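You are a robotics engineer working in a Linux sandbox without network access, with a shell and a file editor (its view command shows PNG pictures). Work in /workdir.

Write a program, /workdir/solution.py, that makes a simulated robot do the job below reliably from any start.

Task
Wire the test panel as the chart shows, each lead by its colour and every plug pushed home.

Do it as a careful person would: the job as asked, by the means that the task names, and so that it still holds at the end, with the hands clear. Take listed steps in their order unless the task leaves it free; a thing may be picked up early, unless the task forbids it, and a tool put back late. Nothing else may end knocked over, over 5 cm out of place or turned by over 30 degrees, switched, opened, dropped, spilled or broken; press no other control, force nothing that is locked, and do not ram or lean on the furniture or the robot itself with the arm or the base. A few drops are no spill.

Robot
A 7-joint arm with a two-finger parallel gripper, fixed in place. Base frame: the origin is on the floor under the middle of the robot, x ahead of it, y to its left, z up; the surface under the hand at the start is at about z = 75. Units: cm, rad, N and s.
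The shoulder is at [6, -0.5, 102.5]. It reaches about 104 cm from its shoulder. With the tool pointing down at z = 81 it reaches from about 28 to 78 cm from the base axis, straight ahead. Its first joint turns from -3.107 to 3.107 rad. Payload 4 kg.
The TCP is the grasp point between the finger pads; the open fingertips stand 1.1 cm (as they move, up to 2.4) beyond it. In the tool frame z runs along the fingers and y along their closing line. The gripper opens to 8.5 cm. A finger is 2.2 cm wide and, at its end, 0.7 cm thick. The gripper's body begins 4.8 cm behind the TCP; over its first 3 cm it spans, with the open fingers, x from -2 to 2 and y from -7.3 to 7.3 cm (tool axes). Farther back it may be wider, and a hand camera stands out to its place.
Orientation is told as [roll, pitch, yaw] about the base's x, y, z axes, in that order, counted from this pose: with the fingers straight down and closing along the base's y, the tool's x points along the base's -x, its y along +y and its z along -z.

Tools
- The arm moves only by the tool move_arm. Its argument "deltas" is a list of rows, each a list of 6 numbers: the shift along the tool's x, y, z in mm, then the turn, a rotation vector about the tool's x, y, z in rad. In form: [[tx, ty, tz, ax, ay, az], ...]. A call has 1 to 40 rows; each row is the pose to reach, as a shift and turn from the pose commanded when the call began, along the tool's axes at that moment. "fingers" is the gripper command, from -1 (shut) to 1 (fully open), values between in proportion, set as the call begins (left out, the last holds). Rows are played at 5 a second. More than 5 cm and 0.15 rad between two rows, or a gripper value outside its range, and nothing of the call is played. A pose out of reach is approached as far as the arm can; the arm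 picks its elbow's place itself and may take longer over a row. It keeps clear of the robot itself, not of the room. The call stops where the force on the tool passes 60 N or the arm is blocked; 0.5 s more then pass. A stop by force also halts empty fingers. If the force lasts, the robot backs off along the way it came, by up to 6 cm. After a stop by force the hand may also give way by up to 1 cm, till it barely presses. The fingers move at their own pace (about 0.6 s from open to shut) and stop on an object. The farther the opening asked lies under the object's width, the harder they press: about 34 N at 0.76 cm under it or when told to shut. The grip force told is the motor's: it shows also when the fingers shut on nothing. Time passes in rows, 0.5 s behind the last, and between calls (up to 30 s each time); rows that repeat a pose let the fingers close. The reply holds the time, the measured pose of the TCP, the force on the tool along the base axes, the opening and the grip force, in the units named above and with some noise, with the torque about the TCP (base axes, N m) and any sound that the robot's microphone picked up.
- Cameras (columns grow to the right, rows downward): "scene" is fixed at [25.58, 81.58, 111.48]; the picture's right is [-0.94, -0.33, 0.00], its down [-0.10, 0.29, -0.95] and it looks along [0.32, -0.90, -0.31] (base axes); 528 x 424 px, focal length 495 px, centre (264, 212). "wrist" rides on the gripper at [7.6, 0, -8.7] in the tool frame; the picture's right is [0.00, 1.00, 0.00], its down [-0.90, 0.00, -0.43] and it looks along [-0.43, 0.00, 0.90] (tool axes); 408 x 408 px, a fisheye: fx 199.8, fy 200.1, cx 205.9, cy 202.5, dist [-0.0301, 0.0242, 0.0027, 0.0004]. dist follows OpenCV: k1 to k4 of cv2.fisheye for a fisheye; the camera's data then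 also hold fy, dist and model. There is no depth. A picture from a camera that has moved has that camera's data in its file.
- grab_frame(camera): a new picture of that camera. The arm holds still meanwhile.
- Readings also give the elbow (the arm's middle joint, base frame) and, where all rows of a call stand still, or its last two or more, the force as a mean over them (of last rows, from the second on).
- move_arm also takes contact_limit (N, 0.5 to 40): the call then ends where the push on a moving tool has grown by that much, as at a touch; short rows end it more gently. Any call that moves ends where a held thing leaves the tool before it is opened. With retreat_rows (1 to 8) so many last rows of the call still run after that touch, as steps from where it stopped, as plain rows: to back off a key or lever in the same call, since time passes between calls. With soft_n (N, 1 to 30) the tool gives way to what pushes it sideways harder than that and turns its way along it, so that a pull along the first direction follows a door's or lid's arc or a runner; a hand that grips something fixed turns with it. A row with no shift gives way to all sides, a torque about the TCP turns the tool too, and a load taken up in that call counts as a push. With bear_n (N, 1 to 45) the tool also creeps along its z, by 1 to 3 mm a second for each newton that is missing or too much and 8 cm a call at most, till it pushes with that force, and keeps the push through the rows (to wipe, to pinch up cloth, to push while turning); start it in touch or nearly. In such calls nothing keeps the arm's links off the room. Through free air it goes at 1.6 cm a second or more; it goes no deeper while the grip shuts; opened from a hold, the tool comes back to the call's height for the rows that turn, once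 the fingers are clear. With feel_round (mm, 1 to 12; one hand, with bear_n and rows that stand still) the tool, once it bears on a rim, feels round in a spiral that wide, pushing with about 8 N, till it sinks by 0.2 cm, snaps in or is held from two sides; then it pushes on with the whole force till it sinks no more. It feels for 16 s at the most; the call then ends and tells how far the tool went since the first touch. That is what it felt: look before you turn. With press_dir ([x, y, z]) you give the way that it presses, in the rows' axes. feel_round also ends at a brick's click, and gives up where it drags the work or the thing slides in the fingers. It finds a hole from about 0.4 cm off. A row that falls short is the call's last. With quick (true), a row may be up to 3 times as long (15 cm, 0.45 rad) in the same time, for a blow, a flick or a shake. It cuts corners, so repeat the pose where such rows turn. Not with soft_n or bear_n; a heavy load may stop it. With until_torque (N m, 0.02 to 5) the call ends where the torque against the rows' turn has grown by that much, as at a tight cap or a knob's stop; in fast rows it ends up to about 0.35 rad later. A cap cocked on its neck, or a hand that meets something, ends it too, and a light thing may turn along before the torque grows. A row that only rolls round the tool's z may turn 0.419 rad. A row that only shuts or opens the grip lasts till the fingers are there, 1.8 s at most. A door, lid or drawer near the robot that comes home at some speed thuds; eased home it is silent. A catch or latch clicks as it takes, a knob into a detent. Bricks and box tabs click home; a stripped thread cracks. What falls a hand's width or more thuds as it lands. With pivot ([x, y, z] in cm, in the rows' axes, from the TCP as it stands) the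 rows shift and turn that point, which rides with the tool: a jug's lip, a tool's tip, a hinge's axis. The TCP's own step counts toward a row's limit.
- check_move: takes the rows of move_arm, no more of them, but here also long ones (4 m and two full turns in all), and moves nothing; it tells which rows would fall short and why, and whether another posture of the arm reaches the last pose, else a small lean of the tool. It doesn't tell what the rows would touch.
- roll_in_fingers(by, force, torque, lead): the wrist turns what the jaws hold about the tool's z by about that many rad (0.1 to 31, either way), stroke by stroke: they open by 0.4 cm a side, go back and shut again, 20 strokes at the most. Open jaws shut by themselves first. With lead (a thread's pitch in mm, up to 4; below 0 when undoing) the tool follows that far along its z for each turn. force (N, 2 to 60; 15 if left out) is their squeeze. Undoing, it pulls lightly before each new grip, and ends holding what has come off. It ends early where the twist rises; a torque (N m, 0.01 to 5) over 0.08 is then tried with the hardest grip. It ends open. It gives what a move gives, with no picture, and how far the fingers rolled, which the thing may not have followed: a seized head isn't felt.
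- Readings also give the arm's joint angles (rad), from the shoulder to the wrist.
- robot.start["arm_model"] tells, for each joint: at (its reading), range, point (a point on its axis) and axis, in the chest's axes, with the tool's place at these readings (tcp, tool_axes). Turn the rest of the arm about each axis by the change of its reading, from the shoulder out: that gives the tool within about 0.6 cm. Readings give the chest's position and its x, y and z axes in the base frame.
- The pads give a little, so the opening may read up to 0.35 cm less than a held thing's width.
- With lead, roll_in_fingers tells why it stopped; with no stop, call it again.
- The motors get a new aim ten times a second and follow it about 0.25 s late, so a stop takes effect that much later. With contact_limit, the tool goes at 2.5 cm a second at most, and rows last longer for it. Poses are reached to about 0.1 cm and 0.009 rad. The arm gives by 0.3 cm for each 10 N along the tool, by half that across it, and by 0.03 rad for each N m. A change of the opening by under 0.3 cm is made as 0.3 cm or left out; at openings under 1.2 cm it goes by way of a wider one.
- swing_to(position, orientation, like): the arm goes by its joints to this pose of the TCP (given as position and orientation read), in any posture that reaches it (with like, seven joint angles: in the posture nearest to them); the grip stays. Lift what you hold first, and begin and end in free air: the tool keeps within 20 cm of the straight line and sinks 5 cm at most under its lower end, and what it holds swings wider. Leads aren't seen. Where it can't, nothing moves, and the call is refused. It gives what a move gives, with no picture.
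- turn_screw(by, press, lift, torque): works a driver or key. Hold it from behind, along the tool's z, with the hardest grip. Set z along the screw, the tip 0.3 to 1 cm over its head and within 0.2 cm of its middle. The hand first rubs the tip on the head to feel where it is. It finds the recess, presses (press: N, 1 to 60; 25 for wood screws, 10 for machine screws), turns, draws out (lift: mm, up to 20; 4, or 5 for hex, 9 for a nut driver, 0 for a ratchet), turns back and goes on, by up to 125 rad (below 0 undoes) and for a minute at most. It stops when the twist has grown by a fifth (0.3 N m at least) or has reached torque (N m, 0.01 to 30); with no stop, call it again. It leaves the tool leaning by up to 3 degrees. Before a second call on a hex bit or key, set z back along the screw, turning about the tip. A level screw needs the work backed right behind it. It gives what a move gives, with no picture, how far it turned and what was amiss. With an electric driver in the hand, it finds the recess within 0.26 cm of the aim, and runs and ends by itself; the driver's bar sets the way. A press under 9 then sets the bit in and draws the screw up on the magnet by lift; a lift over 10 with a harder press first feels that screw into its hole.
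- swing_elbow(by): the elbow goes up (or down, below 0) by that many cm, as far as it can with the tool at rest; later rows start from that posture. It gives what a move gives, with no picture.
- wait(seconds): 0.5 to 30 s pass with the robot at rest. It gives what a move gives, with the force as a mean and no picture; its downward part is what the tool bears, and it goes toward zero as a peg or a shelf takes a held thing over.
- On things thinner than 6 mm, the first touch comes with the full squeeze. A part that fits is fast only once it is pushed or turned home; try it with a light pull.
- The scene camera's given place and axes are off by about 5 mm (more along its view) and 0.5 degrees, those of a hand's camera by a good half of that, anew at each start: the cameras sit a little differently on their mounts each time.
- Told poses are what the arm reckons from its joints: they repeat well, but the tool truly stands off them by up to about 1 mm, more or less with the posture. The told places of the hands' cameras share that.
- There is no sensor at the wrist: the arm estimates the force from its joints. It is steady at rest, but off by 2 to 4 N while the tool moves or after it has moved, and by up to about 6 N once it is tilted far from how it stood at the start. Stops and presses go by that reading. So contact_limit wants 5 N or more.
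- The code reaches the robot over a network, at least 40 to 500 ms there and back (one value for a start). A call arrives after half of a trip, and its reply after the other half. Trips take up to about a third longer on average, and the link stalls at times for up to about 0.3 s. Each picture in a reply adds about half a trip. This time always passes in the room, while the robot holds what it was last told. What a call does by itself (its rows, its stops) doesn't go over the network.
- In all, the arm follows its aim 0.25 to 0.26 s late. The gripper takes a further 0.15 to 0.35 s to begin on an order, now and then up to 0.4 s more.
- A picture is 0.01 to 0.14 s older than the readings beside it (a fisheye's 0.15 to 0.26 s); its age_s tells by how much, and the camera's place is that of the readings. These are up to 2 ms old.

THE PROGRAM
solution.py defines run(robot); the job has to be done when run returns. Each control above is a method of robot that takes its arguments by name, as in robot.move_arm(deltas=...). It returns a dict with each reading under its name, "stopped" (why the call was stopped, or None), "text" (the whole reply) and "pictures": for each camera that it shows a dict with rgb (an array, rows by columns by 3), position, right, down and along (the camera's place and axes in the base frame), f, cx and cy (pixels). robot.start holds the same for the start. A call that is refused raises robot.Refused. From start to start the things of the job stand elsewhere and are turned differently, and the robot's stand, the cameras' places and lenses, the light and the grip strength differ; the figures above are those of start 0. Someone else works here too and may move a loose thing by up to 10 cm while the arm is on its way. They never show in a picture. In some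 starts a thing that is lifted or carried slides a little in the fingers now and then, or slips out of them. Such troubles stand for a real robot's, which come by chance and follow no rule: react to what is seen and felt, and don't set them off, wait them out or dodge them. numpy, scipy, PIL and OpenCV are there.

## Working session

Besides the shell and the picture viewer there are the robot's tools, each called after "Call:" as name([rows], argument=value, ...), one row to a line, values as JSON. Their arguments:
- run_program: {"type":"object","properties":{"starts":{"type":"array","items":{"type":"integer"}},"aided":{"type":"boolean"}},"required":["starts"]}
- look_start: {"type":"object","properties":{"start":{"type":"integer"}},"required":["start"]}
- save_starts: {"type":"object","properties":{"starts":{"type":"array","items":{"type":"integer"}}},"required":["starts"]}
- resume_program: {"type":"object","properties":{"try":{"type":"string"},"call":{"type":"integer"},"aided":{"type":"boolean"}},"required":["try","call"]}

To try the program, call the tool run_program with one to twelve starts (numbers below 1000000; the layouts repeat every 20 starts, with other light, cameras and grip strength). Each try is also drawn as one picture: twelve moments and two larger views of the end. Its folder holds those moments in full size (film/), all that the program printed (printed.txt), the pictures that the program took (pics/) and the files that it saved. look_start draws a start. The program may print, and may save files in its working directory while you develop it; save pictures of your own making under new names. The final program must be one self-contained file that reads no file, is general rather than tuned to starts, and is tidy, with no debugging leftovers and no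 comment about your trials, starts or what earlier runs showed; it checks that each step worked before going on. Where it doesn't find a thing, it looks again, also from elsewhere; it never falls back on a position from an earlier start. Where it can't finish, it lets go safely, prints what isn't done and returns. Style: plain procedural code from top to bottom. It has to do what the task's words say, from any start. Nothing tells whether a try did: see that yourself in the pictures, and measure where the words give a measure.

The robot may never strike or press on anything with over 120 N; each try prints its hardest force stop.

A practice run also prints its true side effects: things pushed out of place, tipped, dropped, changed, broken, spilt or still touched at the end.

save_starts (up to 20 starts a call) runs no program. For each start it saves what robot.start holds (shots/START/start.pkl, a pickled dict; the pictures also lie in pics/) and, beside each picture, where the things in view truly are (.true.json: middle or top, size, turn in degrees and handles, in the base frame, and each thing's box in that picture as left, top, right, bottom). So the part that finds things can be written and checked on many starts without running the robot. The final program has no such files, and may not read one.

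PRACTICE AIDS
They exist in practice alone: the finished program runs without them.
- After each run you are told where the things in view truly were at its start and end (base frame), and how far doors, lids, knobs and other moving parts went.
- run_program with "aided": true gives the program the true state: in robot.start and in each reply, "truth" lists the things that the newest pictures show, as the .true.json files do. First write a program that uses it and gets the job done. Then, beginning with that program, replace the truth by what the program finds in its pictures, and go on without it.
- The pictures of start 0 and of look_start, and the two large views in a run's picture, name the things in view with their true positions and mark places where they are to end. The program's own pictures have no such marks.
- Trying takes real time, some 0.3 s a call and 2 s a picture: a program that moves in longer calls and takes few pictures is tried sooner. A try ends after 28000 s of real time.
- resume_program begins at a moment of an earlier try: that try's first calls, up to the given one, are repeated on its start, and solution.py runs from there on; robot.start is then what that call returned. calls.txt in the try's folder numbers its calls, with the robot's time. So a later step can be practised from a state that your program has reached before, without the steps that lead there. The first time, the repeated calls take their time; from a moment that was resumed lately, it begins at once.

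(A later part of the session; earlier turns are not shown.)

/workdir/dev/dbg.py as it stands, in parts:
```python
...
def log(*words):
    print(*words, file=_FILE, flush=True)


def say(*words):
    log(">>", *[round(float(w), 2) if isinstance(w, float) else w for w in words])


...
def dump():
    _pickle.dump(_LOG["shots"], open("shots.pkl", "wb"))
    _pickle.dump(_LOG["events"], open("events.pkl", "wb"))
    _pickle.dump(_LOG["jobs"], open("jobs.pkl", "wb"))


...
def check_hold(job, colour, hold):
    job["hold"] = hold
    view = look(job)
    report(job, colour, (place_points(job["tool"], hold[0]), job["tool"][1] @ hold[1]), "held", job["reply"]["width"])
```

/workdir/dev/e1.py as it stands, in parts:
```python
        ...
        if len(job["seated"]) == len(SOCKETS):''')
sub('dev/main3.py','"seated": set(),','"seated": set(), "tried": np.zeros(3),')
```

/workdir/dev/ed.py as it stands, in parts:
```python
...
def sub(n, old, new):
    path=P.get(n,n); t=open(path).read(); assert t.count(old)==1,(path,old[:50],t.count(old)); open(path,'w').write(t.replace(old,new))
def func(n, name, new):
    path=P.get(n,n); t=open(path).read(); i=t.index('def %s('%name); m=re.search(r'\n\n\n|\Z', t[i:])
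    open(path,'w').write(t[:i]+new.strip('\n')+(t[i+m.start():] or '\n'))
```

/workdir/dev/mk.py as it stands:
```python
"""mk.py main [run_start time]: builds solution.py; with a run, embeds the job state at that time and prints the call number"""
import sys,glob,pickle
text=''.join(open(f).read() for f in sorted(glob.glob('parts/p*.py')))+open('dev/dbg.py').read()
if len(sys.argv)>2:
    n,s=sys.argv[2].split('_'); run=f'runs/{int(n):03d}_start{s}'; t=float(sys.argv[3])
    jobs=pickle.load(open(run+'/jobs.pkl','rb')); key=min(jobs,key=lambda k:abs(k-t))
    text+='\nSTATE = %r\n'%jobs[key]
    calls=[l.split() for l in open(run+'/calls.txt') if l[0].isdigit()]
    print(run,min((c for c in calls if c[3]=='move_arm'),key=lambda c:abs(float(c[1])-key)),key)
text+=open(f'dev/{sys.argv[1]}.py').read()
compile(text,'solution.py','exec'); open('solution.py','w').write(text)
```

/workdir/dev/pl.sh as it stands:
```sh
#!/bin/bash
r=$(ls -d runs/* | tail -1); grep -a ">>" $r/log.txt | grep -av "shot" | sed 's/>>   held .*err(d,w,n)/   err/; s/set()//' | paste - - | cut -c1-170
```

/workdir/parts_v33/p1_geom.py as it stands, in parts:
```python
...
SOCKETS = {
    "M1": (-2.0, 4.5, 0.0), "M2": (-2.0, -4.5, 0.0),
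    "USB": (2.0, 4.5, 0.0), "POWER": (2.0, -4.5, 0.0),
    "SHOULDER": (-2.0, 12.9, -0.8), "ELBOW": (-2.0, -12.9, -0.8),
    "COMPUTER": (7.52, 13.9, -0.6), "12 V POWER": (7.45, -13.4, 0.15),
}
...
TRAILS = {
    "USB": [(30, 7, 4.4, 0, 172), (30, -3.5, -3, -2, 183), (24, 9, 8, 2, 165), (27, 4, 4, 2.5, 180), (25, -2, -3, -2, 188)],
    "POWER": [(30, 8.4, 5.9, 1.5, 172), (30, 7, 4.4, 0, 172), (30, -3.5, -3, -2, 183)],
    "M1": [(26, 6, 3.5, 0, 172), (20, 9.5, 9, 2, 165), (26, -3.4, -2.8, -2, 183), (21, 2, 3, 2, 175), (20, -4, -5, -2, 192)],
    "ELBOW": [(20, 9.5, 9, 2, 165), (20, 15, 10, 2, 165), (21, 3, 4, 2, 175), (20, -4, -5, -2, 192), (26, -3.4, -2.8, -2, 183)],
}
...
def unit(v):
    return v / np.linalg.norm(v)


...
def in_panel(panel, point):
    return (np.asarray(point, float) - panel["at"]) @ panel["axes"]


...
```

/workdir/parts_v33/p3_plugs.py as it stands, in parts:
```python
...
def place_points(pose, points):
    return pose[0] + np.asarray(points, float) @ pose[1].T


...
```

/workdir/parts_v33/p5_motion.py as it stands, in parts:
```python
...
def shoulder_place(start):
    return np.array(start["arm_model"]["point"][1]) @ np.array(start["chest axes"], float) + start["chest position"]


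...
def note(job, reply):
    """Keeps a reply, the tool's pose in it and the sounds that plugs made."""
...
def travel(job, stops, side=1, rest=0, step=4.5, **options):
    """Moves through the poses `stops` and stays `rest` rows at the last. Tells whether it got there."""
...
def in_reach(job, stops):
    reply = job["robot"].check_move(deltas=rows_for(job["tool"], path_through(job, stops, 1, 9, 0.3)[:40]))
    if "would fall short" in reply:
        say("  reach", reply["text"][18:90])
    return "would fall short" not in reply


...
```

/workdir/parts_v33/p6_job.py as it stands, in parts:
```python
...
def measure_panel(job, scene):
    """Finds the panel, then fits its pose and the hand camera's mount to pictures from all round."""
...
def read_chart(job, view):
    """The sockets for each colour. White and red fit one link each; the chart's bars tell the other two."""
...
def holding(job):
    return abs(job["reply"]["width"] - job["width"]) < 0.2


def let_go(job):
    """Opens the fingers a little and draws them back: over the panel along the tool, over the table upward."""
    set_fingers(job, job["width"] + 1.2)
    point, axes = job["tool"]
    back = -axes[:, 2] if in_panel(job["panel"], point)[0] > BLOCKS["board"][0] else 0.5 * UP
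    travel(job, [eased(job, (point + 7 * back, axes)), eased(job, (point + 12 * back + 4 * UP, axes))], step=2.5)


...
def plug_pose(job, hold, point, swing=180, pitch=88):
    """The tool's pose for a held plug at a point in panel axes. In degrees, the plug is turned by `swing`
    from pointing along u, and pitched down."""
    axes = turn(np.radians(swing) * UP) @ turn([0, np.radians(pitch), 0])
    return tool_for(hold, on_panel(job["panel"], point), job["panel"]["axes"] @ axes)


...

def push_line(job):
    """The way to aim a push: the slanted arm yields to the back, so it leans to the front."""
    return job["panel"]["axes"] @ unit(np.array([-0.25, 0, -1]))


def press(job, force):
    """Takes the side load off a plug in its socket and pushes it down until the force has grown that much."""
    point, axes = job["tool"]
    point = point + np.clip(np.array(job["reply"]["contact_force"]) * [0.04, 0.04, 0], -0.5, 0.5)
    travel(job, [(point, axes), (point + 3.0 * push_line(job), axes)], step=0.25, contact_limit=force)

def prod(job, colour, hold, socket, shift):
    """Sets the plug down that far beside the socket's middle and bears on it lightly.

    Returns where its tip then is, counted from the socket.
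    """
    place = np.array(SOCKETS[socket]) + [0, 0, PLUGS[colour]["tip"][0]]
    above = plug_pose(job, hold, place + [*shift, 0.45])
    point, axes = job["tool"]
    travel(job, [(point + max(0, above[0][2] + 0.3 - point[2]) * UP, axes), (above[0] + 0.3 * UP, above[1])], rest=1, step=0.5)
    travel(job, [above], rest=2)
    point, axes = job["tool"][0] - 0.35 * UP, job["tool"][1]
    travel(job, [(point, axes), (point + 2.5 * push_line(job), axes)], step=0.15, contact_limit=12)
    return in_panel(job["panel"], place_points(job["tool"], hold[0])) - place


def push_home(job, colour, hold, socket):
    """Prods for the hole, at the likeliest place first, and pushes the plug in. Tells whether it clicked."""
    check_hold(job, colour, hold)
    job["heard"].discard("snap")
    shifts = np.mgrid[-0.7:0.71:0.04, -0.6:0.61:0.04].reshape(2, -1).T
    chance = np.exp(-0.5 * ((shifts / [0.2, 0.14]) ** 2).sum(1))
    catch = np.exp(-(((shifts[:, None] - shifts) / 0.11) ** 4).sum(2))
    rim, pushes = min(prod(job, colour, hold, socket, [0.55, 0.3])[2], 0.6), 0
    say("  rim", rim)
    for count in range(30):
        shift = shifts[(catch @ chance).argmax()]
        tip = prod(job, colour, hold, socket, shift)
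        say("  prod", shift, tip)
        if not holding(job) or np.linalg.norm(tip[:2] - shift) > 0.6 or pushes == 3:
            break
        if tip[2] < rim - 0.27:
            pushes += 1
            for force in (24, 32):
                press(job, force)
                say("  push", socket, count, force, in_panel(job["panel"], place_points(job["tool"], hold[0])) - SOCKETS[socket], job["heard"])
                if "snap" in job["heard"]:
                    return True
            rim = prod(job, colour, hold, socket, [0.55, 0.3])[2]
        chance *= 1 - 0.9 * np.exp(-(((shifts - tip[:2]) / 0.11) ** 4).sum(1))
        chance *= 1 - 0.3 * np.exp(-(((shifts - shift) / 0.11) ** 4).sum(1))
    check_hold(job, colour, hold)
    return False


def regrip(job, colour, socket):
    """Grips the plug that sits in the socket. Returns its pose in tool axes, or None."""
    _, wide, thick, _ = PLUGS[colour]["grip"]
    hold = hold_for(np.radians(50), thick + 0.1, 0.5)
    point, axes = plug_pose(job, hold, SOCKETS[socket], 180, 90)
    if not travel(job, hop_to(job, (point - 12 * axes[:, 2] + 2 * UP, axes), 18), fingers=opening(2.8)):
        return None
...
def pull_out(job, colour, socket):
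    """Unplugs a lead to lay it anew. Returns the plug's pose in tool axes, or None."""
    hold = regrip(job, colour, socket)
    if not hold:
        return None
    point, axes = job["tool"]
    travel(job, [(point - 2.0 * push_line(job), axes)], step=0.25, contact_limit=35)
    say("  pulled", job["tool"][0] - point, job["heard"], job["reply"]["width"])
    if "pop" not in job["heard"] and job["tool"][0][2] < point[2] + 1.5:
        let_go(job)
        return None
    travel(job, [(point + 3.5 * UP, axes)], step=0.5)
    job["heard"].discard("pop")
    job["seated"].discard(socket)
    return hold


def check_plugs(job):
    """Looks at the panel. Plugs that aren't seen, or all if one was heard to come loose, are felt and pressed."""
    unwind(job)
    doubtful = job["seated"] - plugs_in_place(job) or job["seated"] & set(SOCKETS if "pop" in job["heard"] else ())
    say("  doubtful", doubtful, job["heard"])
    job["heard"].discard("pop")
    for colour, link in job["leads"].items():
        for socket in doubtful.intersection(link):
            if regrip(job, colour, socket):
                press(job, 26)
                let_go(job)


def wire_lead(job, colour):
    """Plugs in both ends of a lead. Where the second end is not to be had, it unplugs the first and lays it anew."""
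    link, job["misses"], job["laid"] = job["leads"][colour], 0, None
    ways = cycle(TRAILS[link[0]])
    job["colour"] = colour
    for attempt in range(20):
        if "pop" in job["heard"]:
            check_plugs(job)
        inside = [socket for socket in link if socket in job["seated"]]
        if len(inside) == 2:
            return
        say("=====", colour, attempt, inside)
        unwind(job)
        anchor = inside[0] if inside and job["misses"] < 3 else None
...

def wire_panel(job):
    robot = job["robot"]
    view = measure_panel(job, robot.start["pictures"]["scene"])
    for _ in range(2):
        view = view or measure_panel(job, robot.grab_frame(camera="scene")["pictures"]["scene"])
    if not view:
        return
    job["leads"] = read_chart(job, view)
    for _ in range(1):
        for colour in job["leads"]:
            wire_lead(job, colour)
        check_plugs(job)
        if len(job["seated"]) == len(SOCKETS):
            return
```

```bash
cd /workdir && sed -i 's/grep -av "shot"/grep -av "shot"/; s/cut -c1-170/cut -c1-200/' dev/pl.sh; dev/pl.sh; python3 dev/mk.py m_a 33_9 660.4
```

```text
>> -0.25 0 [ 0.14 -0.09 -0.71] [ 0.17 -0.1  -0.05] [-3. -1.  6.] [0.004, -0.824, -1.575] {'snap'} row 13:	   err [ 0.04 -0.05 -0.02] yaw -0.3 tilt -2.4 1.48
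>> -0.4 0 [-0.27 -0.06  0.05] [-0.17 -0.01  1.2 ] [-2.  0.  4.] [0.009, -0.85, -1.576]  row 12:	   err [ 0.14 -0.03  0.01] yaw 0.1 tilt -3.2 1.48
>> -0.1 0 [ 0.09 -0.08 -0.68] [ 0.13 -0.07 -0.05] [-1. -1.  5.] [0.007, -0.824, -1.571] {'snap'} row 14:	   err [ 0.04 -0.07  0.02] yaw 0.1 tilt -3.1 1.48
>> -0.25 2 [ 0.04 -0.1  -0.55] [ 0.08 -0.09 -0.06] [-2.  0.  6.] [0.005, -0.74, -1.576] {'snap'} row 13:	   err [ 0.07 -0.13 -0.02] yaw -0.2 tilt 3.4 1.48
>> -0.1 2 [ 0.   -0.11 -0.61] [ 0.06 -0.09 -0.08] [-1. -1.  4.] [0.009, -0.733, -1.573] {'snap'} row 13:	   err [ 0.06 -0.07 -0.03] yaw 0.0 tilt 4.0 1.48
>> -0.25 4 [-0.04 -0.11 -0.61] [ 0.05 -0.09 -0.08] [ 1. -3. 27.] [0.007, -0.635, -1.576] {'snap'} 	   err [ 0.24 -0.19  0.09] yaw 0.5 tilt 7.9 1.48
>> -0.4 2 [-0.13 -0.07 -0.21] [-0.03 -0.11 -0.07] [-2.  1. -0.] [-0.002, -0.738, -1.571] {'snap'} row 13:	   err [ 0.13 -0.12  0.04] yaw -0.5 tilt 0.1 1.48
runs/033_start9 ['310', '660.4', 's', 'move_arm'] 660.4
```

Call:
resume_program(try="runs/033_start9", call=310, aided=true)

```text
start 9: the program ran to its end; ended at 751 s after 48 calls; force stops 0; side effects: yellow drive lead b is still touched; picture: runs/035_start9/film.png
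truly, at the start (base frame, cm): blue lead middle [39.3, 1.8, 75.4]; blue plug middle [43.3, 16.1, 75.6], turned -15.0 degrees; blue plug middle [35.5, -12.5, 75.6], turned -15.0 degrees; yellow lead middle [47.6, 27.7, 75.4]; yellow plug middle [46.0, 42.4, 75.6], turned 6.0 degrees; yellow plug middle [49.3, 13.0, 75.6], turned 9.0 degrees; white lead middle [45.7, 6.5, 75.3]; white plug middle [49.9, 20.5, 75.4], turned -16.0 degrees; white plug middle [41.7, -7.6, 75.4], turned -16.0 degrees; red lead middle [55.6, 37.5, 75.3]; red plug middle [54.7, 52.2, 75.5], turned 3.0 degrees; red plug middle [56.4, 22.9, 75.5], turned 3.0 degrees
truly, at the end (base frame, cm): blue lead middle [67.3, 25.6, 84.6]; blue plug middle [64.6, 21.3, 80.7], turned 90.0 degrees; blue plug middle [64.6, 29.7, 79.9], turned 89.0 degrees; yellow lead middle [67.4, 8.5, 87.7]; yellow plug middle [64.6, 3.9, 79.9], turned 90.0 degrees; yellow plug middle [64.9, 12.3, 81.9], turned -90.0 degrees; white lead middle [72.1, 24.4, 83.4]; white plug middle [74.1, 30.7, 80.3], turned -91.0 degrees; white plug middle [68.6, 21.3, 80.9], turned -90.0 degrees; red lead middle [72.0, 9.4, 83.7]; red plug middle [68.7, 12.3, 80.9], turned 90.0 degrees; red plug middle [74.0, 3.4, 80.8], turned 90.0 degrees; wiring chart middle [88.4, 25.8, 88.3], turned -91.0 degrees
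```

```bash
cd /workdir && dev/pl.sh
```

```text
>> -0.25 0 [ 0.11  0.03 -0.79] [ 0.04  0.03 -0.05] [2. 2. 3.] [-0.003, -0.973, 0.01] {'snap'} row 13:	   err [ 0.02 -0.06 -0.06] yaw 1.3 tilt -2.5 1.5
>> -0.4 0 [-0.23  0.09  0.01] [-0.19  0.07  1.09] [2. 4. 2.] [-0.007, -0.981, 0.007]  row 11:	   err [ 0.14 -0.   -0.02] yaw 1.0 tilt -2.6 1.5
>> -0.1 0 [-0.12  0.03 -0.88] [-0.11  0.03  0.2 ] [3. 3. 4.] [-0.005, -0.967, 0.01]  row 9: 	   err [ 0.32  0.03 -0.06] yaw 0.3 tilt -4.5 1.47
>> -0.25 2 [-0.12  0.01 -0.85] [-0.11  0.03 -0.33] [2. 2. 3.] [0.002, -0.89, -0.003] {'snap'} row 12:	   err [ 0.32 -0.05 -0.01] yaw -0.0 tilt 1.7 1.47
>> -0.1 2 [-0.15 -0.   -0.9 ] [-0.09  0.02 -0.32] [2. 2. 5.] [-0.004, -0.888, 0.007] {'snap'} row 12:	   err [ 0.27 -0.03  0.01] yaw 0.4 tilt 3.1 1.47
>> -0.25 4 [-0.11  0.01 -0.86] [-0.06  0.03 -0.3 ] [0. 1. 2.] [-0.007, -0.796, 0.0] {'snap'} row 12:	   err [ 0.36 -0.08 -0.06] yaw 0.5 tilt 5.5 1.47
>> -0.4 2 [-0.1   0.01 -0.91] [-0.08  0.03 -0.35] [3. 2. 3.] [-0.003, -0.894, 0.006] {'snap'} row 12:	   err [ 0.3   0.01 -0.01] yaw 0.0 tilt 1.5 1.47
```

```bash
cd /workdir && cat > /tmp/e.py <<'EOF'
import sys; sys.path.insert(0,'dev')
from ed import *
func(6,'push_line','''
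def push_line(job):
    """The way to aim a push: the slanted arm yields to the back, so it leans to the front."""
    return job["panel"]["axes"] @ unit(np.array([-0.25, 0, -1]))


def held_at(job, hold):
    """The held plug's place in panel axes."""
    return in_panel(job["panel"], place_points(job["tool"], hold[0]))
''')
func(6,'press','''
def press(job, hold, force):
    """Pushes a plug down its socket until the force has grown that much, and turns against the wrist's give."""
    start = held_at(job, hold)
    end = start + 3.5 * push_line(job) @ job["panel"]["axes"]
    travel(job, [plug_pose(job, hold, start), plug_pose(job, hold, end, 180, 85)], step=0.25, contact_limit=force)
''')
sub(6,'''    return in_panel(job["panel"], place_points(job["tool"], hold[0])) - place
''','''    return held_at(job, hold) - place


def feel_rim(job, colour, hold, socket):
    """The height at which the tip stands on the socket's rim. A high reading may be the cable, so it tries both sides."""
    height = prod(job, colour, hold, socket, [0, -0.9])[2]
    return height if height < 0.25 else min(height, prod(job, colour, hold, socket, [0, 0.9])[2])
''')
func(6,'push_home','''
def push_home(job, colour, hold, socket):
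    """Prods for the hole, always at the likeliest place, and pushes the plug in. Tells whether it clicked.

    It gives up where the rim seems too low: the plug has then slid or turned in the fingers.
    """
    check_hold(job, colour, hold)
    shifts = np.mgrid[-0.7:0.71:0.04, -0.6:0.61:0.04].reshape(2, -1).T

    def catch(spots):
        return np.exp(-(((spots[..., None, :] - shifts) / 0.11) ** 4).sum(-1))

    chance, reach = np.exp(-0.5 * ((shifts / [0.2, 0.14]) ** 2).sum(1)), catch(shifts)
    job["heard"].discard("snap")
    for _ in range(3):
        rim = feel_rim(job, colour, hold, socket)
        say("  rim", rim)
        for count in range(9):
            if rim < -0.45 or not holding(job):
                check_hold(job, colour, hold)
                return False
            shift = shifts[(reach @ chance).argmax()]
            tip = prod(job, colour, hold, socket, shift)
            say("  prod", shift, tip)
            chance *= (1 - 0.9 * catch(tip[:2])) * (1 - 0.3 * catch(shift))
            if tip[2] < rim - 0.27:
                for force in (24, 32):
                    press(job, hold, force)
                    say("  push", socket, count, force, held_at(job, hold) - SOCKETS[socket], job["heard"])
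                    if "snap" in job["heard"]:
                        return True
                break
    check_hold(job, colour, hold)
    return False
''')
sub(6,'''            if regrip(job, colour, socket):
                press(job, 26)
''','''            hold = regrip(job, colour, socket)
            if hold:
                press(job, hold, 26)
''')
sub(1,'''    "USB": [(30, 7, 4.4, 0, 172), (30, -3.5, -3, -2, 183), (24, 9, 8, 2, 165),''','''    "USB": [(30, 7.5, 5.2, 1.2, 172), (30, -3.5, -3, -2, 183), (24, 9, 8, 2, 165),''')
sub(1,'''"POWER": [(30, 8.4, 5.9, 1.5, 172), (30, 7, 4.4, 0, 172),''','''"POWER": [(30, 8.4, 5.9, 1.5, 172), (26, 4, 4, 2, 175),''')
sub(1,'''"M1": [(26, 6, 3.5, 0, 172),''','''"M1": [(26, 6.5, 4.3, 1.2, 172),''')
sub(1,'''"ELBOW": [(20, 9.5, 9, 2, 165), (20, 15, 10, 2, 165),''','''"ELBOW": [(20, 15, 10, 2, 165), (20, 12, 9.5, 2, 165),''')
sub(5,'''    if "would fall short" in reply:
        say("  reach", reply["text"][18:90])
''','')
sub(6,'for attempt in range(20):','for attempt in range(30):')
t=open('parts/p6_job.py').read(); t=t[:t.index('def wire_panel(')]+'''def wire_panel(job):
    """Wires the leads in turn and checks them; what is missing gets two more rounds."""
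    for _ in range(3):
        try:
            for colour in job["leads"]:
                wire_lead(job, colour)
            check_plugs(job)
            if len(job["seated"]) == len(SOCKETS):
                return
        except job["robot"].Refused:
            say("REFUSED", traceback.format_exc())
            let_go(job)


def run(robot):
    job = {"robot": robot, "shoulder": shoulder_place(robot.start), "mount": np.zeros(6), "heard": set(),
           "seated": set(), "tried": np.zeros(3), "width": 3.0, "rng": np.random.default_rng(0)}
    note(job, robot.start)
    view = measure_panel(job, robot.start["pictures"]["scene"])
    for _ in range(2):
        view = view or measure_panel(job, robot.grab_frame(camera="scene")["pictures"]["scene"])
    if not view:
        print("Nothing is wired: the panel was not found.")
        return
    job["leads"] = read_chart(job, view)
    wire_panel(job)
    missing = [socket for socket in SOCKETS if socket not in job["seated"]]
    print("Not done, no plug in: " + ", ".join(missing) if missing else "All four leads are plugged in.")
'''
open('parts/p6_job.py','w').write(t)
open('dev/main3.py','w').write('''

_run = run


def run(robot):
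    try:
        _run(robot)
    except Exception as error:
        log(traceback.format_exc())
        print("CRASH", repr(error)[:100])
    dump()
''')
EOF
python3 /tmp/e.py && python3 dev/mk.py main3
```

```text
(no output)
```

Call:
run_program(starts=[8,10,11,13,16,17,18,19,22,24,25,34], aided=true)

```text
start 8: the program ran to its end; ended at 672 s after 336 calls; force stops 0; side effects: none; picture: runs/036_start8/film.png
truly, at the start (base frame, cm): blue lead middle [46.2, 1.8, 75.4]; blue plug middle [50.7, 16.0, 75.6], turned -17.0 degrees; blue plug middle [41.8, -12.4, 75.6], turned -17.0 degrees; yellow lead middle [54.3, 32.3, 75.4]; yellow plug middle [51.8, 47.0, 75.6], turned 9.0 degrees; yellow plug middle [56.6, 17.7, 75.6], turned 9.0 degrees; white lead middle [58.5, -2.4, 75.3]; white plug middle [60.7, 12.1, 75.4], turned -8.0 degrees; white plug middle [56.6, -17.0, 75.4], turned -8.0 degrees; red lead middle [48.0, 23.9, 75.3]; red plug middle [49.7, 38.5, 75.5], turned -7.0 degrees; red plug middle [46.0, 9.4, 75.5], turned -7.0 degrees
truly, at the end (base frame, cm): blue lead middle [73.1, 25.7, 84.2]; blue plug middle [69.6, 21.3, 80.7], turned 90.0 degrees; blue plug middle [69.6, 29.7, 79.8], turned 90.0 degrees; yellow lead middle [73.0, 6.3, 83.9]; yellow plug middle [69.6, 12.3, 80.6], turned -90.0 degrees; yellow plug middle [69.6, 3.8, 79.9], turned -91.0 degrees; white lead middle [79.0, 24.0, 84.4]; white plug middle [79.1, 30.7, 80.3], turned -91.0 degrees; white plug middle [73.6, 21.3, 80.9], turned -91.0 degrees; red lead middle [77.0, 9.4, 83.7]; red plug middle [73.7, 12.3, 80.8], turned 90.0 degrees; red plug middle [79.2, 3.4, 80.8], turned 89.0 degrees; wiring chart middle [94.0, 15.1, 88.3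], turned -92.0 degrees
All four leads are plugged in.

start 10: the program ran to its end; ended at 710 s after 347 calls; force stops 0; side effects: none; picture: runs/036_start10/film.png
truly, at the start (base frame, cm): blue lead middle [46.4, -3.5, 75.4]; blue plug middle [48.6, 11.2, 75.6], turned -8.0 degrees; blue plug middle [44.4, -18.2, 75.6], turned -8.0 degrees; yellow lead middle [47.7, 33.0, 75.4]; yellow plug middle [48.1, 47.8, 75.6], turned -2.0 degrees; yellow plug middle [47.3, 18.1, 75.6], turned -2.0 degrees; white lead middle [54.6, -4.3, 75.3]; white plug middle [56.2, 10.3, 75.4], turned -6.0 degrees; white plug middle [53.1, -18.8, 75.4], turned -6.0 degrees; red lead middle [43.4, 30.1, 75.3]; red plug middle [42.7, 44.7, 75.5], turned 3.0 degrees; red plug middle [44.0, 15.4, 75.5], turned 3.0 degrees
truly, at the end (base frame, cm): blue lead middle [68.1, 25.7, 84.5]; blue plug middle [64.7, 29.7, 79.9], turned -90.0 degrees; blue plug middle [64.6, 21.3, 80.7], turned -90.0 degrees; yellow lead middle [68.0, 6.3, 83.9]; yellow plug middle [64.6, 12.2, 80.6], turned -91.0 degrees; yellow plug middle [64.6, 3.8, 79.9], turned -90.0 degrees; white lead middle [71.9, 24.4, 83.5]; white plug middle [68.6, 21.3, 80.9], turned 89.0 degrees; white plug middle [74.1, 30.7, 80.3], turned 90.0 degrees; red lead middle [74.3, 9.7, 85.3]; red plug middle [74.1, 3.3, 80.8], turned -180.0 degrees; red plug middle [68.6, 12.3, 80.8], turned -91.0 degrees; wiring chart middle [90.1, 14.3, 88.3], turned -90.0 degrees
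All four leads are plugged in.

start 11: the program ran to its end; ended at 656 s after 289 calls; force stops 0; side effects: none; picture: runs/036_start11/film.png
truly, at the start (base frame, cm): blue lead middle [15.0, -43.1, 75.5]; blue plug middle [29.5, -40.0, 75.6], turned -79.0 degrees; blue plug middle [0.7, -47.0, 75.6], turned -75.0 degrees; yellow lead middle [36.8, -37.7, 75.4]; yellow plug middle [51.4, -40.3, 75.6], turned -100.0 degrees; yellow plug middle [22.2, -35.1, 75.6], turned -100.0 degrees; white lead middle [13.6, -46.3, 75.3]; white plug middle [26.9, -52.5, 75.4], turned -112.0 degrees; white plug middle [0.3, -40.1, 75.4], turned -111.0 degrees; red lead middle [34.9, -44.6, 75.4]; red plug middle [49.1, -48.6, 75.5], turned -105.0 degrees; red plug middle [21.2, -39.3, 75.6], turned -117.0 degrees
truly, at the end (base frame, cm): blue lead middle [30.7, -62.6, 84.8]; blue plug middle [34.7, -59.7, 79.9], turned -180.0 degrees; blue plug middle [26.3, -59.6, 80.7], turned 179.0 degrees; yellow lead middle [11.6, -62.9, 83.5]; yellow plug middle [17.3, -59.6, 80.7], turned 179.0 degrees; yellow plug middle [8.9, -59.6, 79.9], turned 179.0 degrees; white lead middle [29.0, -69.2, 84.6]; white plug middle [35.7, -69.2, 80.3], turned 180.0 degrees; white plug middle [26.2, -63.6, 80.9], turned 179.0 degrees; red lead middle [15.1, -65.3, 84.6]; red plug middle [8.3, -69.2, 80.9], turned 0.0 degrees; red plug middle [17.3, -63.6, 80.8], turned 180.0 degrees; wiring chart middle [28.5, -83.5, 88.3], turned 178.0 degrees
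All four leads are plugged in.

start 13: the program ran to its end; ended at 753 s after 324 calls; force stops 0; side effects: none; picture: runs/036_start13/film.png
truly, at the start (base frame, cm): blue lead middle [45.3, -4.1, 75.4]; blue plug middle [44.9, 10.7, 75.6], turned 2.0 degrees; blue plug middle [45.8, -18.9, 75.6], turned 2.0 degrees; yellow lead middle [37.3, 24.9, 75.4]; yellow plug middle [40.3, 39.4, 75.6], turned -12.0 degrees; yellow plug middle [34.1, 10.4, 75.6], turned -12.0 degrees; white lead middle [56.1, -2.9, 75.3]; white plug middle [57.2, 11.7, 75.4], turned -4.0 degrees; white plug middle [55.2, -17.6, 75.4], turned -4.0 degrees; red lead middle [56.8, 36.0, 75.3]; red plug middle [59.0, 50.5, 75.5], turned -9.0 degrees; red plug middle [54.4, 21.5, 75.5], turned -9.0 degrees
truly, at the end (base frame, cm): blue lead middle [67.5, 25.8, 84.8]; blue plug middle [64.6, 29.7, 79.9], turned -90.0 degrees; blue plug middle [64.6, 21.3, 80.7], turned -90.0 degrees; yellow lead middle [68.1, 6.4, 83.7]; yellow plug middle [64.6, 12.3, 80.7], turned -90.0 degrees; yellow plug middle [64.7, 3.9, 79.9], turned -90.0 degrees; white lead middle [74.1, 24.1, 84.7]; white plug middle [74.2, 30.7, 80.3], turned -90.0 degrees; white plug middle [68.6, 21.3, 80.9], turned -91.0 degrees; red lead middle [72.0, 9.4, 83.7]; red plug middle [68.7, 12.3, 80.9], turned 90.0 degrees; red plug middle [74.1, 3.4, 80.8], turned 90.0 degrees; wiring chart middle [89.0, 9.2, 88.3], turned -93.0 degrees
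All four leads are plugged in.

start 16: the program ran to its end; ended at 755 s after 339 calls; force stops 0; side effects: none; picture: runs/036_start16/film.png
truly, at the start (base frame, cm): blue lead middle [56.4, -7.5, 75.4]; blue plug middle [51.0, 6.3, 75.6], turned 22.0 degrees; blue plug middle [62.0, -21.3, 75.6], turned 22.0 degrees; yellow lead middle [48.7, 46.6, 75.4]; yellow plug middle [44.0, 60.7, 75.6], turned 24.0 degrees; yellow plug middle [52.6, 32.3, 75.6], turned 17.0 degrees; white lead middle [52.3, -1.7, 75.3]; white plug middle [57.4, 12.0, 75.4], turned -20.0 degrees; white plug middle [47.4, -15.6, 75.4], turned -20.0 degrees; red lead middle [45.6, 38.6, 75.3]; red plug middle [45.1, 53.2, 75.5], turned 4.0 degrees; red plug middle [45.5, 24.0, 75.5], turned 0.0 degrees
truly, at the end (base frame, cm): blue lead middle [65.5, 28.7, 82.8]; blue plug middle [64.6, 26.3, 80.7], turned 90.0 degrees; blue plug middle [64.6, 34.7, 79.9], turned 90.0 degrees; yellow lead middle [67.0, 13.7, 87.5]; yellow plug middle [64.6, 8.9, 79.9], turned 90.0 degrees; yellow plug middle [64.6, 17.3, 80.7], turned -90.0 degrees; white lead middle [72.1, 29.7, 83.4]; white plug middle [74.1, 35.7, 80.2], turned -90.0 degrees; white plug middle [68.6, 26.3, 80.8], turned -91.0 degrees; red lead middle [74.5, 15.6, 84.2]; red plug middle [74.2, 8.3, 80.8], turned -180.0 degrees; red plug middle [68.6, 17.4, 81.1], turned -88.0 degrees; wiring chart middle [89.5, 23.9, 88.3], turned -91.0 degrees
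All four leads are plugged in.

start 17: the program ran to its end; ended at 945 s after 384 calls; force stops 0; side effects: none; picture: runs/036_start17/film.png
truly, at the start (base frame, cm): blue lead middle [44.1, -3.8, 75.4]; blue plug middle [46.1, 10.9, 75.6], turned -7.0 degrees; blue plug middle [42.3, -18.6, 75.6], turned -7.0 degrees; yellow lead middle [45.5, 34.0, 75.3]; yellow plug middle [48.7, 48.5, 75.6], turned -12.0 degrees; yellow plug middle [42.8, 19.4, 75.6], turned -9.0 degrees; white lead middle [55.2, -3.4, 75.3]; white plug middle [54.2, 11.2, 75.4], turned 4.0 degrees; white plug middle [56.3, -18.1, 75.4], turned 4.0 degrees; red lead middle [49.5, 34.4, 75.5]; red plug middle [43.8, 47.9, 75.6], turned 22.0 degrees; red plug middle [54.9, 20.7, 75.5], turned 21.0 degrees
truly, at the end (base frame, cm): blue lead middle [68.5, 25.3, 84.6]; blue plug middle [64.6, 21.3, 80.6], turned 90.0 degrees; blue plug middle [64.6, 29.7, 79.8], turned 90.0 degrees; yellow lead middle [67.2, 8.9, 87.3]; yellow plug middle [64.6, 12.3, 80.7], turned 90.0 degrees; yellow plug middle [64.6, 3.9, 79.8], turned -90.0 degrees; white lead middle [72.2, 24.2, 83.6]; white plug middle [74.2, 30.7, 80.3], turned -91.0 degrees; white plug middle [68.7, 21.3, 80.9], turned -91.0 degrees; red lead middle [73.9, 10.9, 83.4]; red plug middle [74.2, 3.4, 80.8], turned -90.0 degrees; red plug middle [68.4, 12.8, 81.1], turned -94.0 degrees; wiring chart middle [89.1, 20.1, 88.3], turned -93.0 degrees
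All four leads are plugged in.

start 18: the program ran to its end; ended at 696 s after 325 calls; force stops 0; side effects: none; picture: runs/036_start18/film.png
truly, at the start (base frame, cm): blue lead middle [12.3, -39.1, 75.4]; blue plug middle [26.4, -34.4, 75.6], turned -68.0 degrees; blue plug middle [-2.2, -41.9, 75.6], turned -85.0 degrees; yellow lead middle [29.2, -38.6, 75.4]; yellow plug middle [44.0, -40.1, 75.6], turned -93.0 degrees; yellow plug middle [14.4, -36.8, 75.8], turned -96.0 degrees; white lead middle [5.4, -45.6, 75.3]; white plug middle [20.0, -44.8, 75.4], turned -86.0 degrees; white plug middle [-9.3, -46.7, 75.4], turned -86.0 degrees; red lead middle [38.4, -51.6, 75.3]; red plug middle [53.0, -53.3, 75.5], turned -97.0 degrees; red plug middle [23.8, -49.8, 75.5], turned -97.0 degrees
truly, at the end (base frame, cm): blue lead middle [30.9, -62.7, 84.5]; blue plug middle [26.3, -59.6, 80.7], turned 0.0 degrees; blue plug middle [34.7, -59.6, 79.9], turned 0.0 degrees; yellow lead middle [11.2, -63.1, 85.1]; yellow plug middle [8.8, -59.6, 79.9], turned 0.0 degrees; yellow plug middle [17.2, -59.6, 80.7], turned 0.0 degrees; white lead middle [29.1, -69.2, 85.0]; white plug middle [35.7, -69.2, 80.3], turned 180.0 degrees; white plug middle [26.2, -63.6, 80.9], turned 180.0 degrees; red lead middle [14.7, -69.5, 85.3]; red plug middle [8.3, -69.2, 80.8], turned 90.0 degrees; red plug middle [17.2, -63.7, 80.8], turned 180.0 degrees; wiring chart middle [21.6, -83.8, 88.3], turned 178.0 degrees
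All four leads are plugged in.

start 19: the program ran to its end; ended at 741 s after 316 calls; force stops 0; side effects: none; picture: runs/036_start19/film.png
truly, at the start (base frame, cm): blue lead middle [7.2, -42.8, 75.4]; blue plug middle [21.9, -41.2, 75.6], turned -83.0 degrees; blue plug middle [-7.6, -44.6, 75.6], turned -83.0 degrees; yellow lead middle [41.6, -44.8, 75.4]; yellow plug middle [56.4, -43.7, 75.6], turned -86.0 degrees; yellow plug middle [26.7, -45.7, 75.6], turned -86.0 degrees; white lead middle [-0.8, -52.2, 75.3]; white plug middle [13.7, -49.9, 75.4], turned -81.0 degrees; white plug middle [-15.2, -54.6, 75.4], turned -81.0 degrees; red lead middle [40.8, -51.2, 75.3]; red plug middle [55.4, -52.5, 75.5], turned -95.0 degrees; red plug middle [26.2, -49.7, 75.5], turned -95.0 degrees
truly, at the end (base frame, cm): blue lead middle [30.6, -63.0, 84.2]; blue plug middle [26.2, -59.6, 80.7], turned 0.0 degrees; blue plug middle [34.6, -59.6, 79.9], turned -1.0 degrees; yellow lead middle [11.4, -63.0, 83.9]; yellow plug middle [17.2, -59.6, 80.6], turned 179.0 degrees; yellow plug middle [8.9, -59.6, 79.9], turned 180.0 degrees; white lead middle [29.0, -69.1, 84.6]; white plug middle [26.2, -63.6, 80.9], turned -1.0 degrees; white plug middle [35.7, -69.2, 80.3], turned -1.0 degrees; red lead middle [14.5, -67.0, 83.6]; red plug middle [17.3, -63.7, 80.8], turned 0.0 degrees; red plug middle [8.3, -69.1, 80.8], turned 0.0 degrees; wiring chart middle [20.8, -84.6, 88.3], turned 177.0 degrees
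All four leads are plugged in.

start 22: the program ran to its end; ended at 632 s after 285 calls; force stops 0; side effects: none; picture: runs/036_start22/film.png
truly, at the start (base frame, cm): blue lead middle [46.3, -6.4, 75.4]; blue plug middle [46.3, 8.5, 75.6], turned 0.0 degrees; blue plug middle [46.5, -21.2, 75.6], turned 0.0 degrees; yellow lead middle [42.6, 27.2, 75.4]; yellow plug middle [48.8, 40.7, 75.6], turned -25.0 degrees; yellow plug middle [36.2, 13.7, 75.6], turned -25.0 degrees; white lead middle [57.5, -8.3, 75.3]; white plug middle [58.4, 6.3, 75.4], turned -3.0 degrees; white plug middle [56.6, -23.0, 75.4], turned -4.0 degrees; red lead middle [56.9, 27.2, 75.3]; red plug middle [59.4, 41.6, 75.5], turned -10.0 degrees; red plug middle [54.2, 12.7, 75.5], turned -10.0 degrees
truly, at the end (base frame, cm): blue lead middle [67.8, 20.9, 84.4]; blue plug middle [64.6, 24.7, 79.9], turned -90.0 degrees; blue plug middle [64.6, 16.3, 80.7], turned -90.0 degrees; yellow lead middle [68.1, 1.4, 83.7]; yellow plug middle [64.6, 7.2, 80.6], turned -91.0 degrees; yellow plug middle [64.7, -1.2, 79.9], turned -90.0 degrees; white lead middle [74.1, 19.0, 84.8]; white plug middle [74.2, 25.7, 80.3], turned -90.0 degrees; white plug middle [68.6, 16.2, 80.9], turned -91.0 degrees; red lead middle [74.4, 4.7, 85.4]; red plug middle [74.1, -1.7, 80.8], turned -180.0 degrees; red plug middle [68.7, 7.3, 80.8], turned -90.0 degrees; wiring chart middle [89.9, 12.7, 88.3], turned -91.0 degrees
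All four leads are plugged in.

start 24: the program ran to its end; ended at 583 s after 283 calls; force stops 0; side effects: none; picture: runs/036_start24/film.png
truly, at the start (base frame, cm): blue lead middle [40.5, 0.6, 75.4]; blue plug middle [45.6, 14.4, 75.6], turned -28.0 degrees; blue plug middle [37.0, -13.8, 75.6], turned -14.0 degrees; yellow lead middle [44.9, 17.3, 75.3]; yellow plug middle [47.7, 31.9, 75.6], turned -11.0 degrees; yellow plug middle [41.9, 2.8, 75.6], turned -12.0 degrees; white lead middle [53.8, -7.7, 75.3]; white plug middle [54.6, 6.9, 75.4], turned -3.0 degrees; white plug middle [53.1, -22.3, 75.4], turned -3.0 degrees; red lead middle [57.5, 24.4, 75.3]; red plug middle [57.0, 39.0, 75.5], turned 2.0 degrees; red plug middle [57.9, 9.7, 75.5], turned 2.0 degrees
truly, at the end (base frame, cm): blue lead middle [65.4, 13.5, 82.8]; blue plug middle [64.6, 19.6, 79.9], turned -90.0 degrees; blue plug middle [64.6, 11.2, 80.7], turned -91.0 degrees; yellow lead middle [68.0, -3.7, 83.7]; yellow plug middle [64.6, 2.2, 80.6], turned -90.0 degrees; yellow plug middle [64.6, -6.1, 79.9], turned -90.0 degrees; white lead middle [72.0, 14.4, 83.4]; white plug middle [74.2, 20.7, 80.3], turned -91.0 degrees; white plug middle [68.6, 11.3, 80.9], turned -91.0 degrees; red lead middle [72.0, -0.6, 83.6]; red plug middle [68.7, 2.2, 80.8], turned 90.0 degrees; red plug middle [74.1, -6.7, 80.8], turned 90.0 degrees; wiring chart middle [89.3, 8.1, 88.3], turned -89.0 degrees
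All four leads are plugged in.

start 25: the program ran to its end; ended at 705 s after 319 calls; force stops 0; side effects: none; picture: runs/036_start25/film.png
truly, at the start (base frame, cm): blue lead middle [10.1, -48.5, 75.5]; blue plug middle [24.0, -44.1, 75.6], turned -80.0 degrees; blue plug middle [-2.9, -55.6, 75.6], turned -58.0 degrees; yellow lead middle [46.8, -52.6, 75.4]; yellow plug middle [61.6, -52.9, 75.6], turned -91.0 degrees; yellow plug middle [31.9, -52.2, 75.6], turned -91.0 degrees; white lead middle [10.2, -49.0, 75.3]; white plug middle [24.5, -52.0, 75.4], turned -98.0 degrees; white plug middle [-4.4, -47.1, 75.4], turned -90.0 degrees; red lead middle [45.9, -43.5, 75.3]; red plug middle [59.4, -49.2, 75.5], turned -113.0 degrees; red plug middle [32.4, -37.7, 75.5], turned -113.0 degrees
truly, at the end (base frame, cm): blue lead middle [35.9, -62.5, 84.7]; blue plug middle [31.3, -59.6, 80.7], turned 0.0 degrees; blue plug middle [39.7, -59.6, 79.9], turned -1.0 degrees; yellow lead middle [19.0, -61.8, 87.7]; yellow plug middle [13.9, -59.7, 79.9], turned 0.0 degrees; yellow plug middle [22.3, -59.7, 80.7], turned 180.0 degrees; white lead middle [34.1, -69.1, 84.7]; white plug middle [40.6, -69.1, 80.2], turned 179.0 degrees; white plug middle [31.3, -63.6, 80.9], turned 179.0 degrees; red lead middle [20.0, -65.3, 84.5]; red plug middle [13.4, -69.2, 80.9], turned 0.0 degrees; red plug middle [22.3, -63.7, 80.9], turned 179.0 degrees; wiring chart middle [28.8, -84.4, 88.3], turned 177.0 degrees
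All four leads are plugged in.

start 34: the program ran to its end; ended at 645 s after 274 calls; force stops 0; side effects: none; picture: runs/036_start34/film.png
truly, at the start (base frame, cm): blue lead middle [45.9, 8.3, 75.4]; blue plug middle [44.4, 23.1, 75.6], turned 6.0 degrees; blue plug middle [47.5, -6.4, 75.6], turned 6.0 degrees; yellow lead middle [55.5, 42.9, 75.4]; yellow plug middle [59.9, 57.1, 75.6], turned -18.0 degrees; yellow plug middle [51.0, 28.8, 75.6], turned -17.0 degrees; white lead middle [57.6, 6.9, 75.3]; white plug middle [55.7, 21.4, 75.4], turned 8.0 degrees; white plug middle [59.7, -7.6, 75.4], turned 8.0 degrees; red lead middle [50.3, 46.4, 75.3]; red plug middle [55.3, 60.2, 75.5], turned -20.0 degrees; red plug middle [45.1, 32.7, 75.5], turned -20.0 degrees
truly, at the end (base frame, cm): blue lead middle [67.3, 35.6, 84.9]; blue plug middle [64.6, 39.6, 79.9], turned -90.0 degrees; blue plug middle [64.6, 31.3, 80.7], turned -90.0 degrees; yellow lead middle [68.0, 16.4, 84.0]; yellow plug middle [64.6, 22.3, 80.6], turned -91.0 degrees; yellow plug middle [64.6, 13.9, 79.9], turned -91.0 degrees; white lead middle [71.7, 34.4, 83.2]; white plug middle [74.1, 40.7, 80.3], turned -90.0 degrees; white plug middle [68.6, 31.3, 80.9], turned -91.0 degrees; red lead middle [71.9, 19.3, 83.5]; red plug middle [68.7, 22.2, 80.9], turned 90.0 degrees; red plug middle [74.1, 13.4, 80.8], turned 90.0 degrees; wiring chart middle [90.0, 24.5, 88.3], turned -91.0 degrees
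All four leads are plugged in.
```

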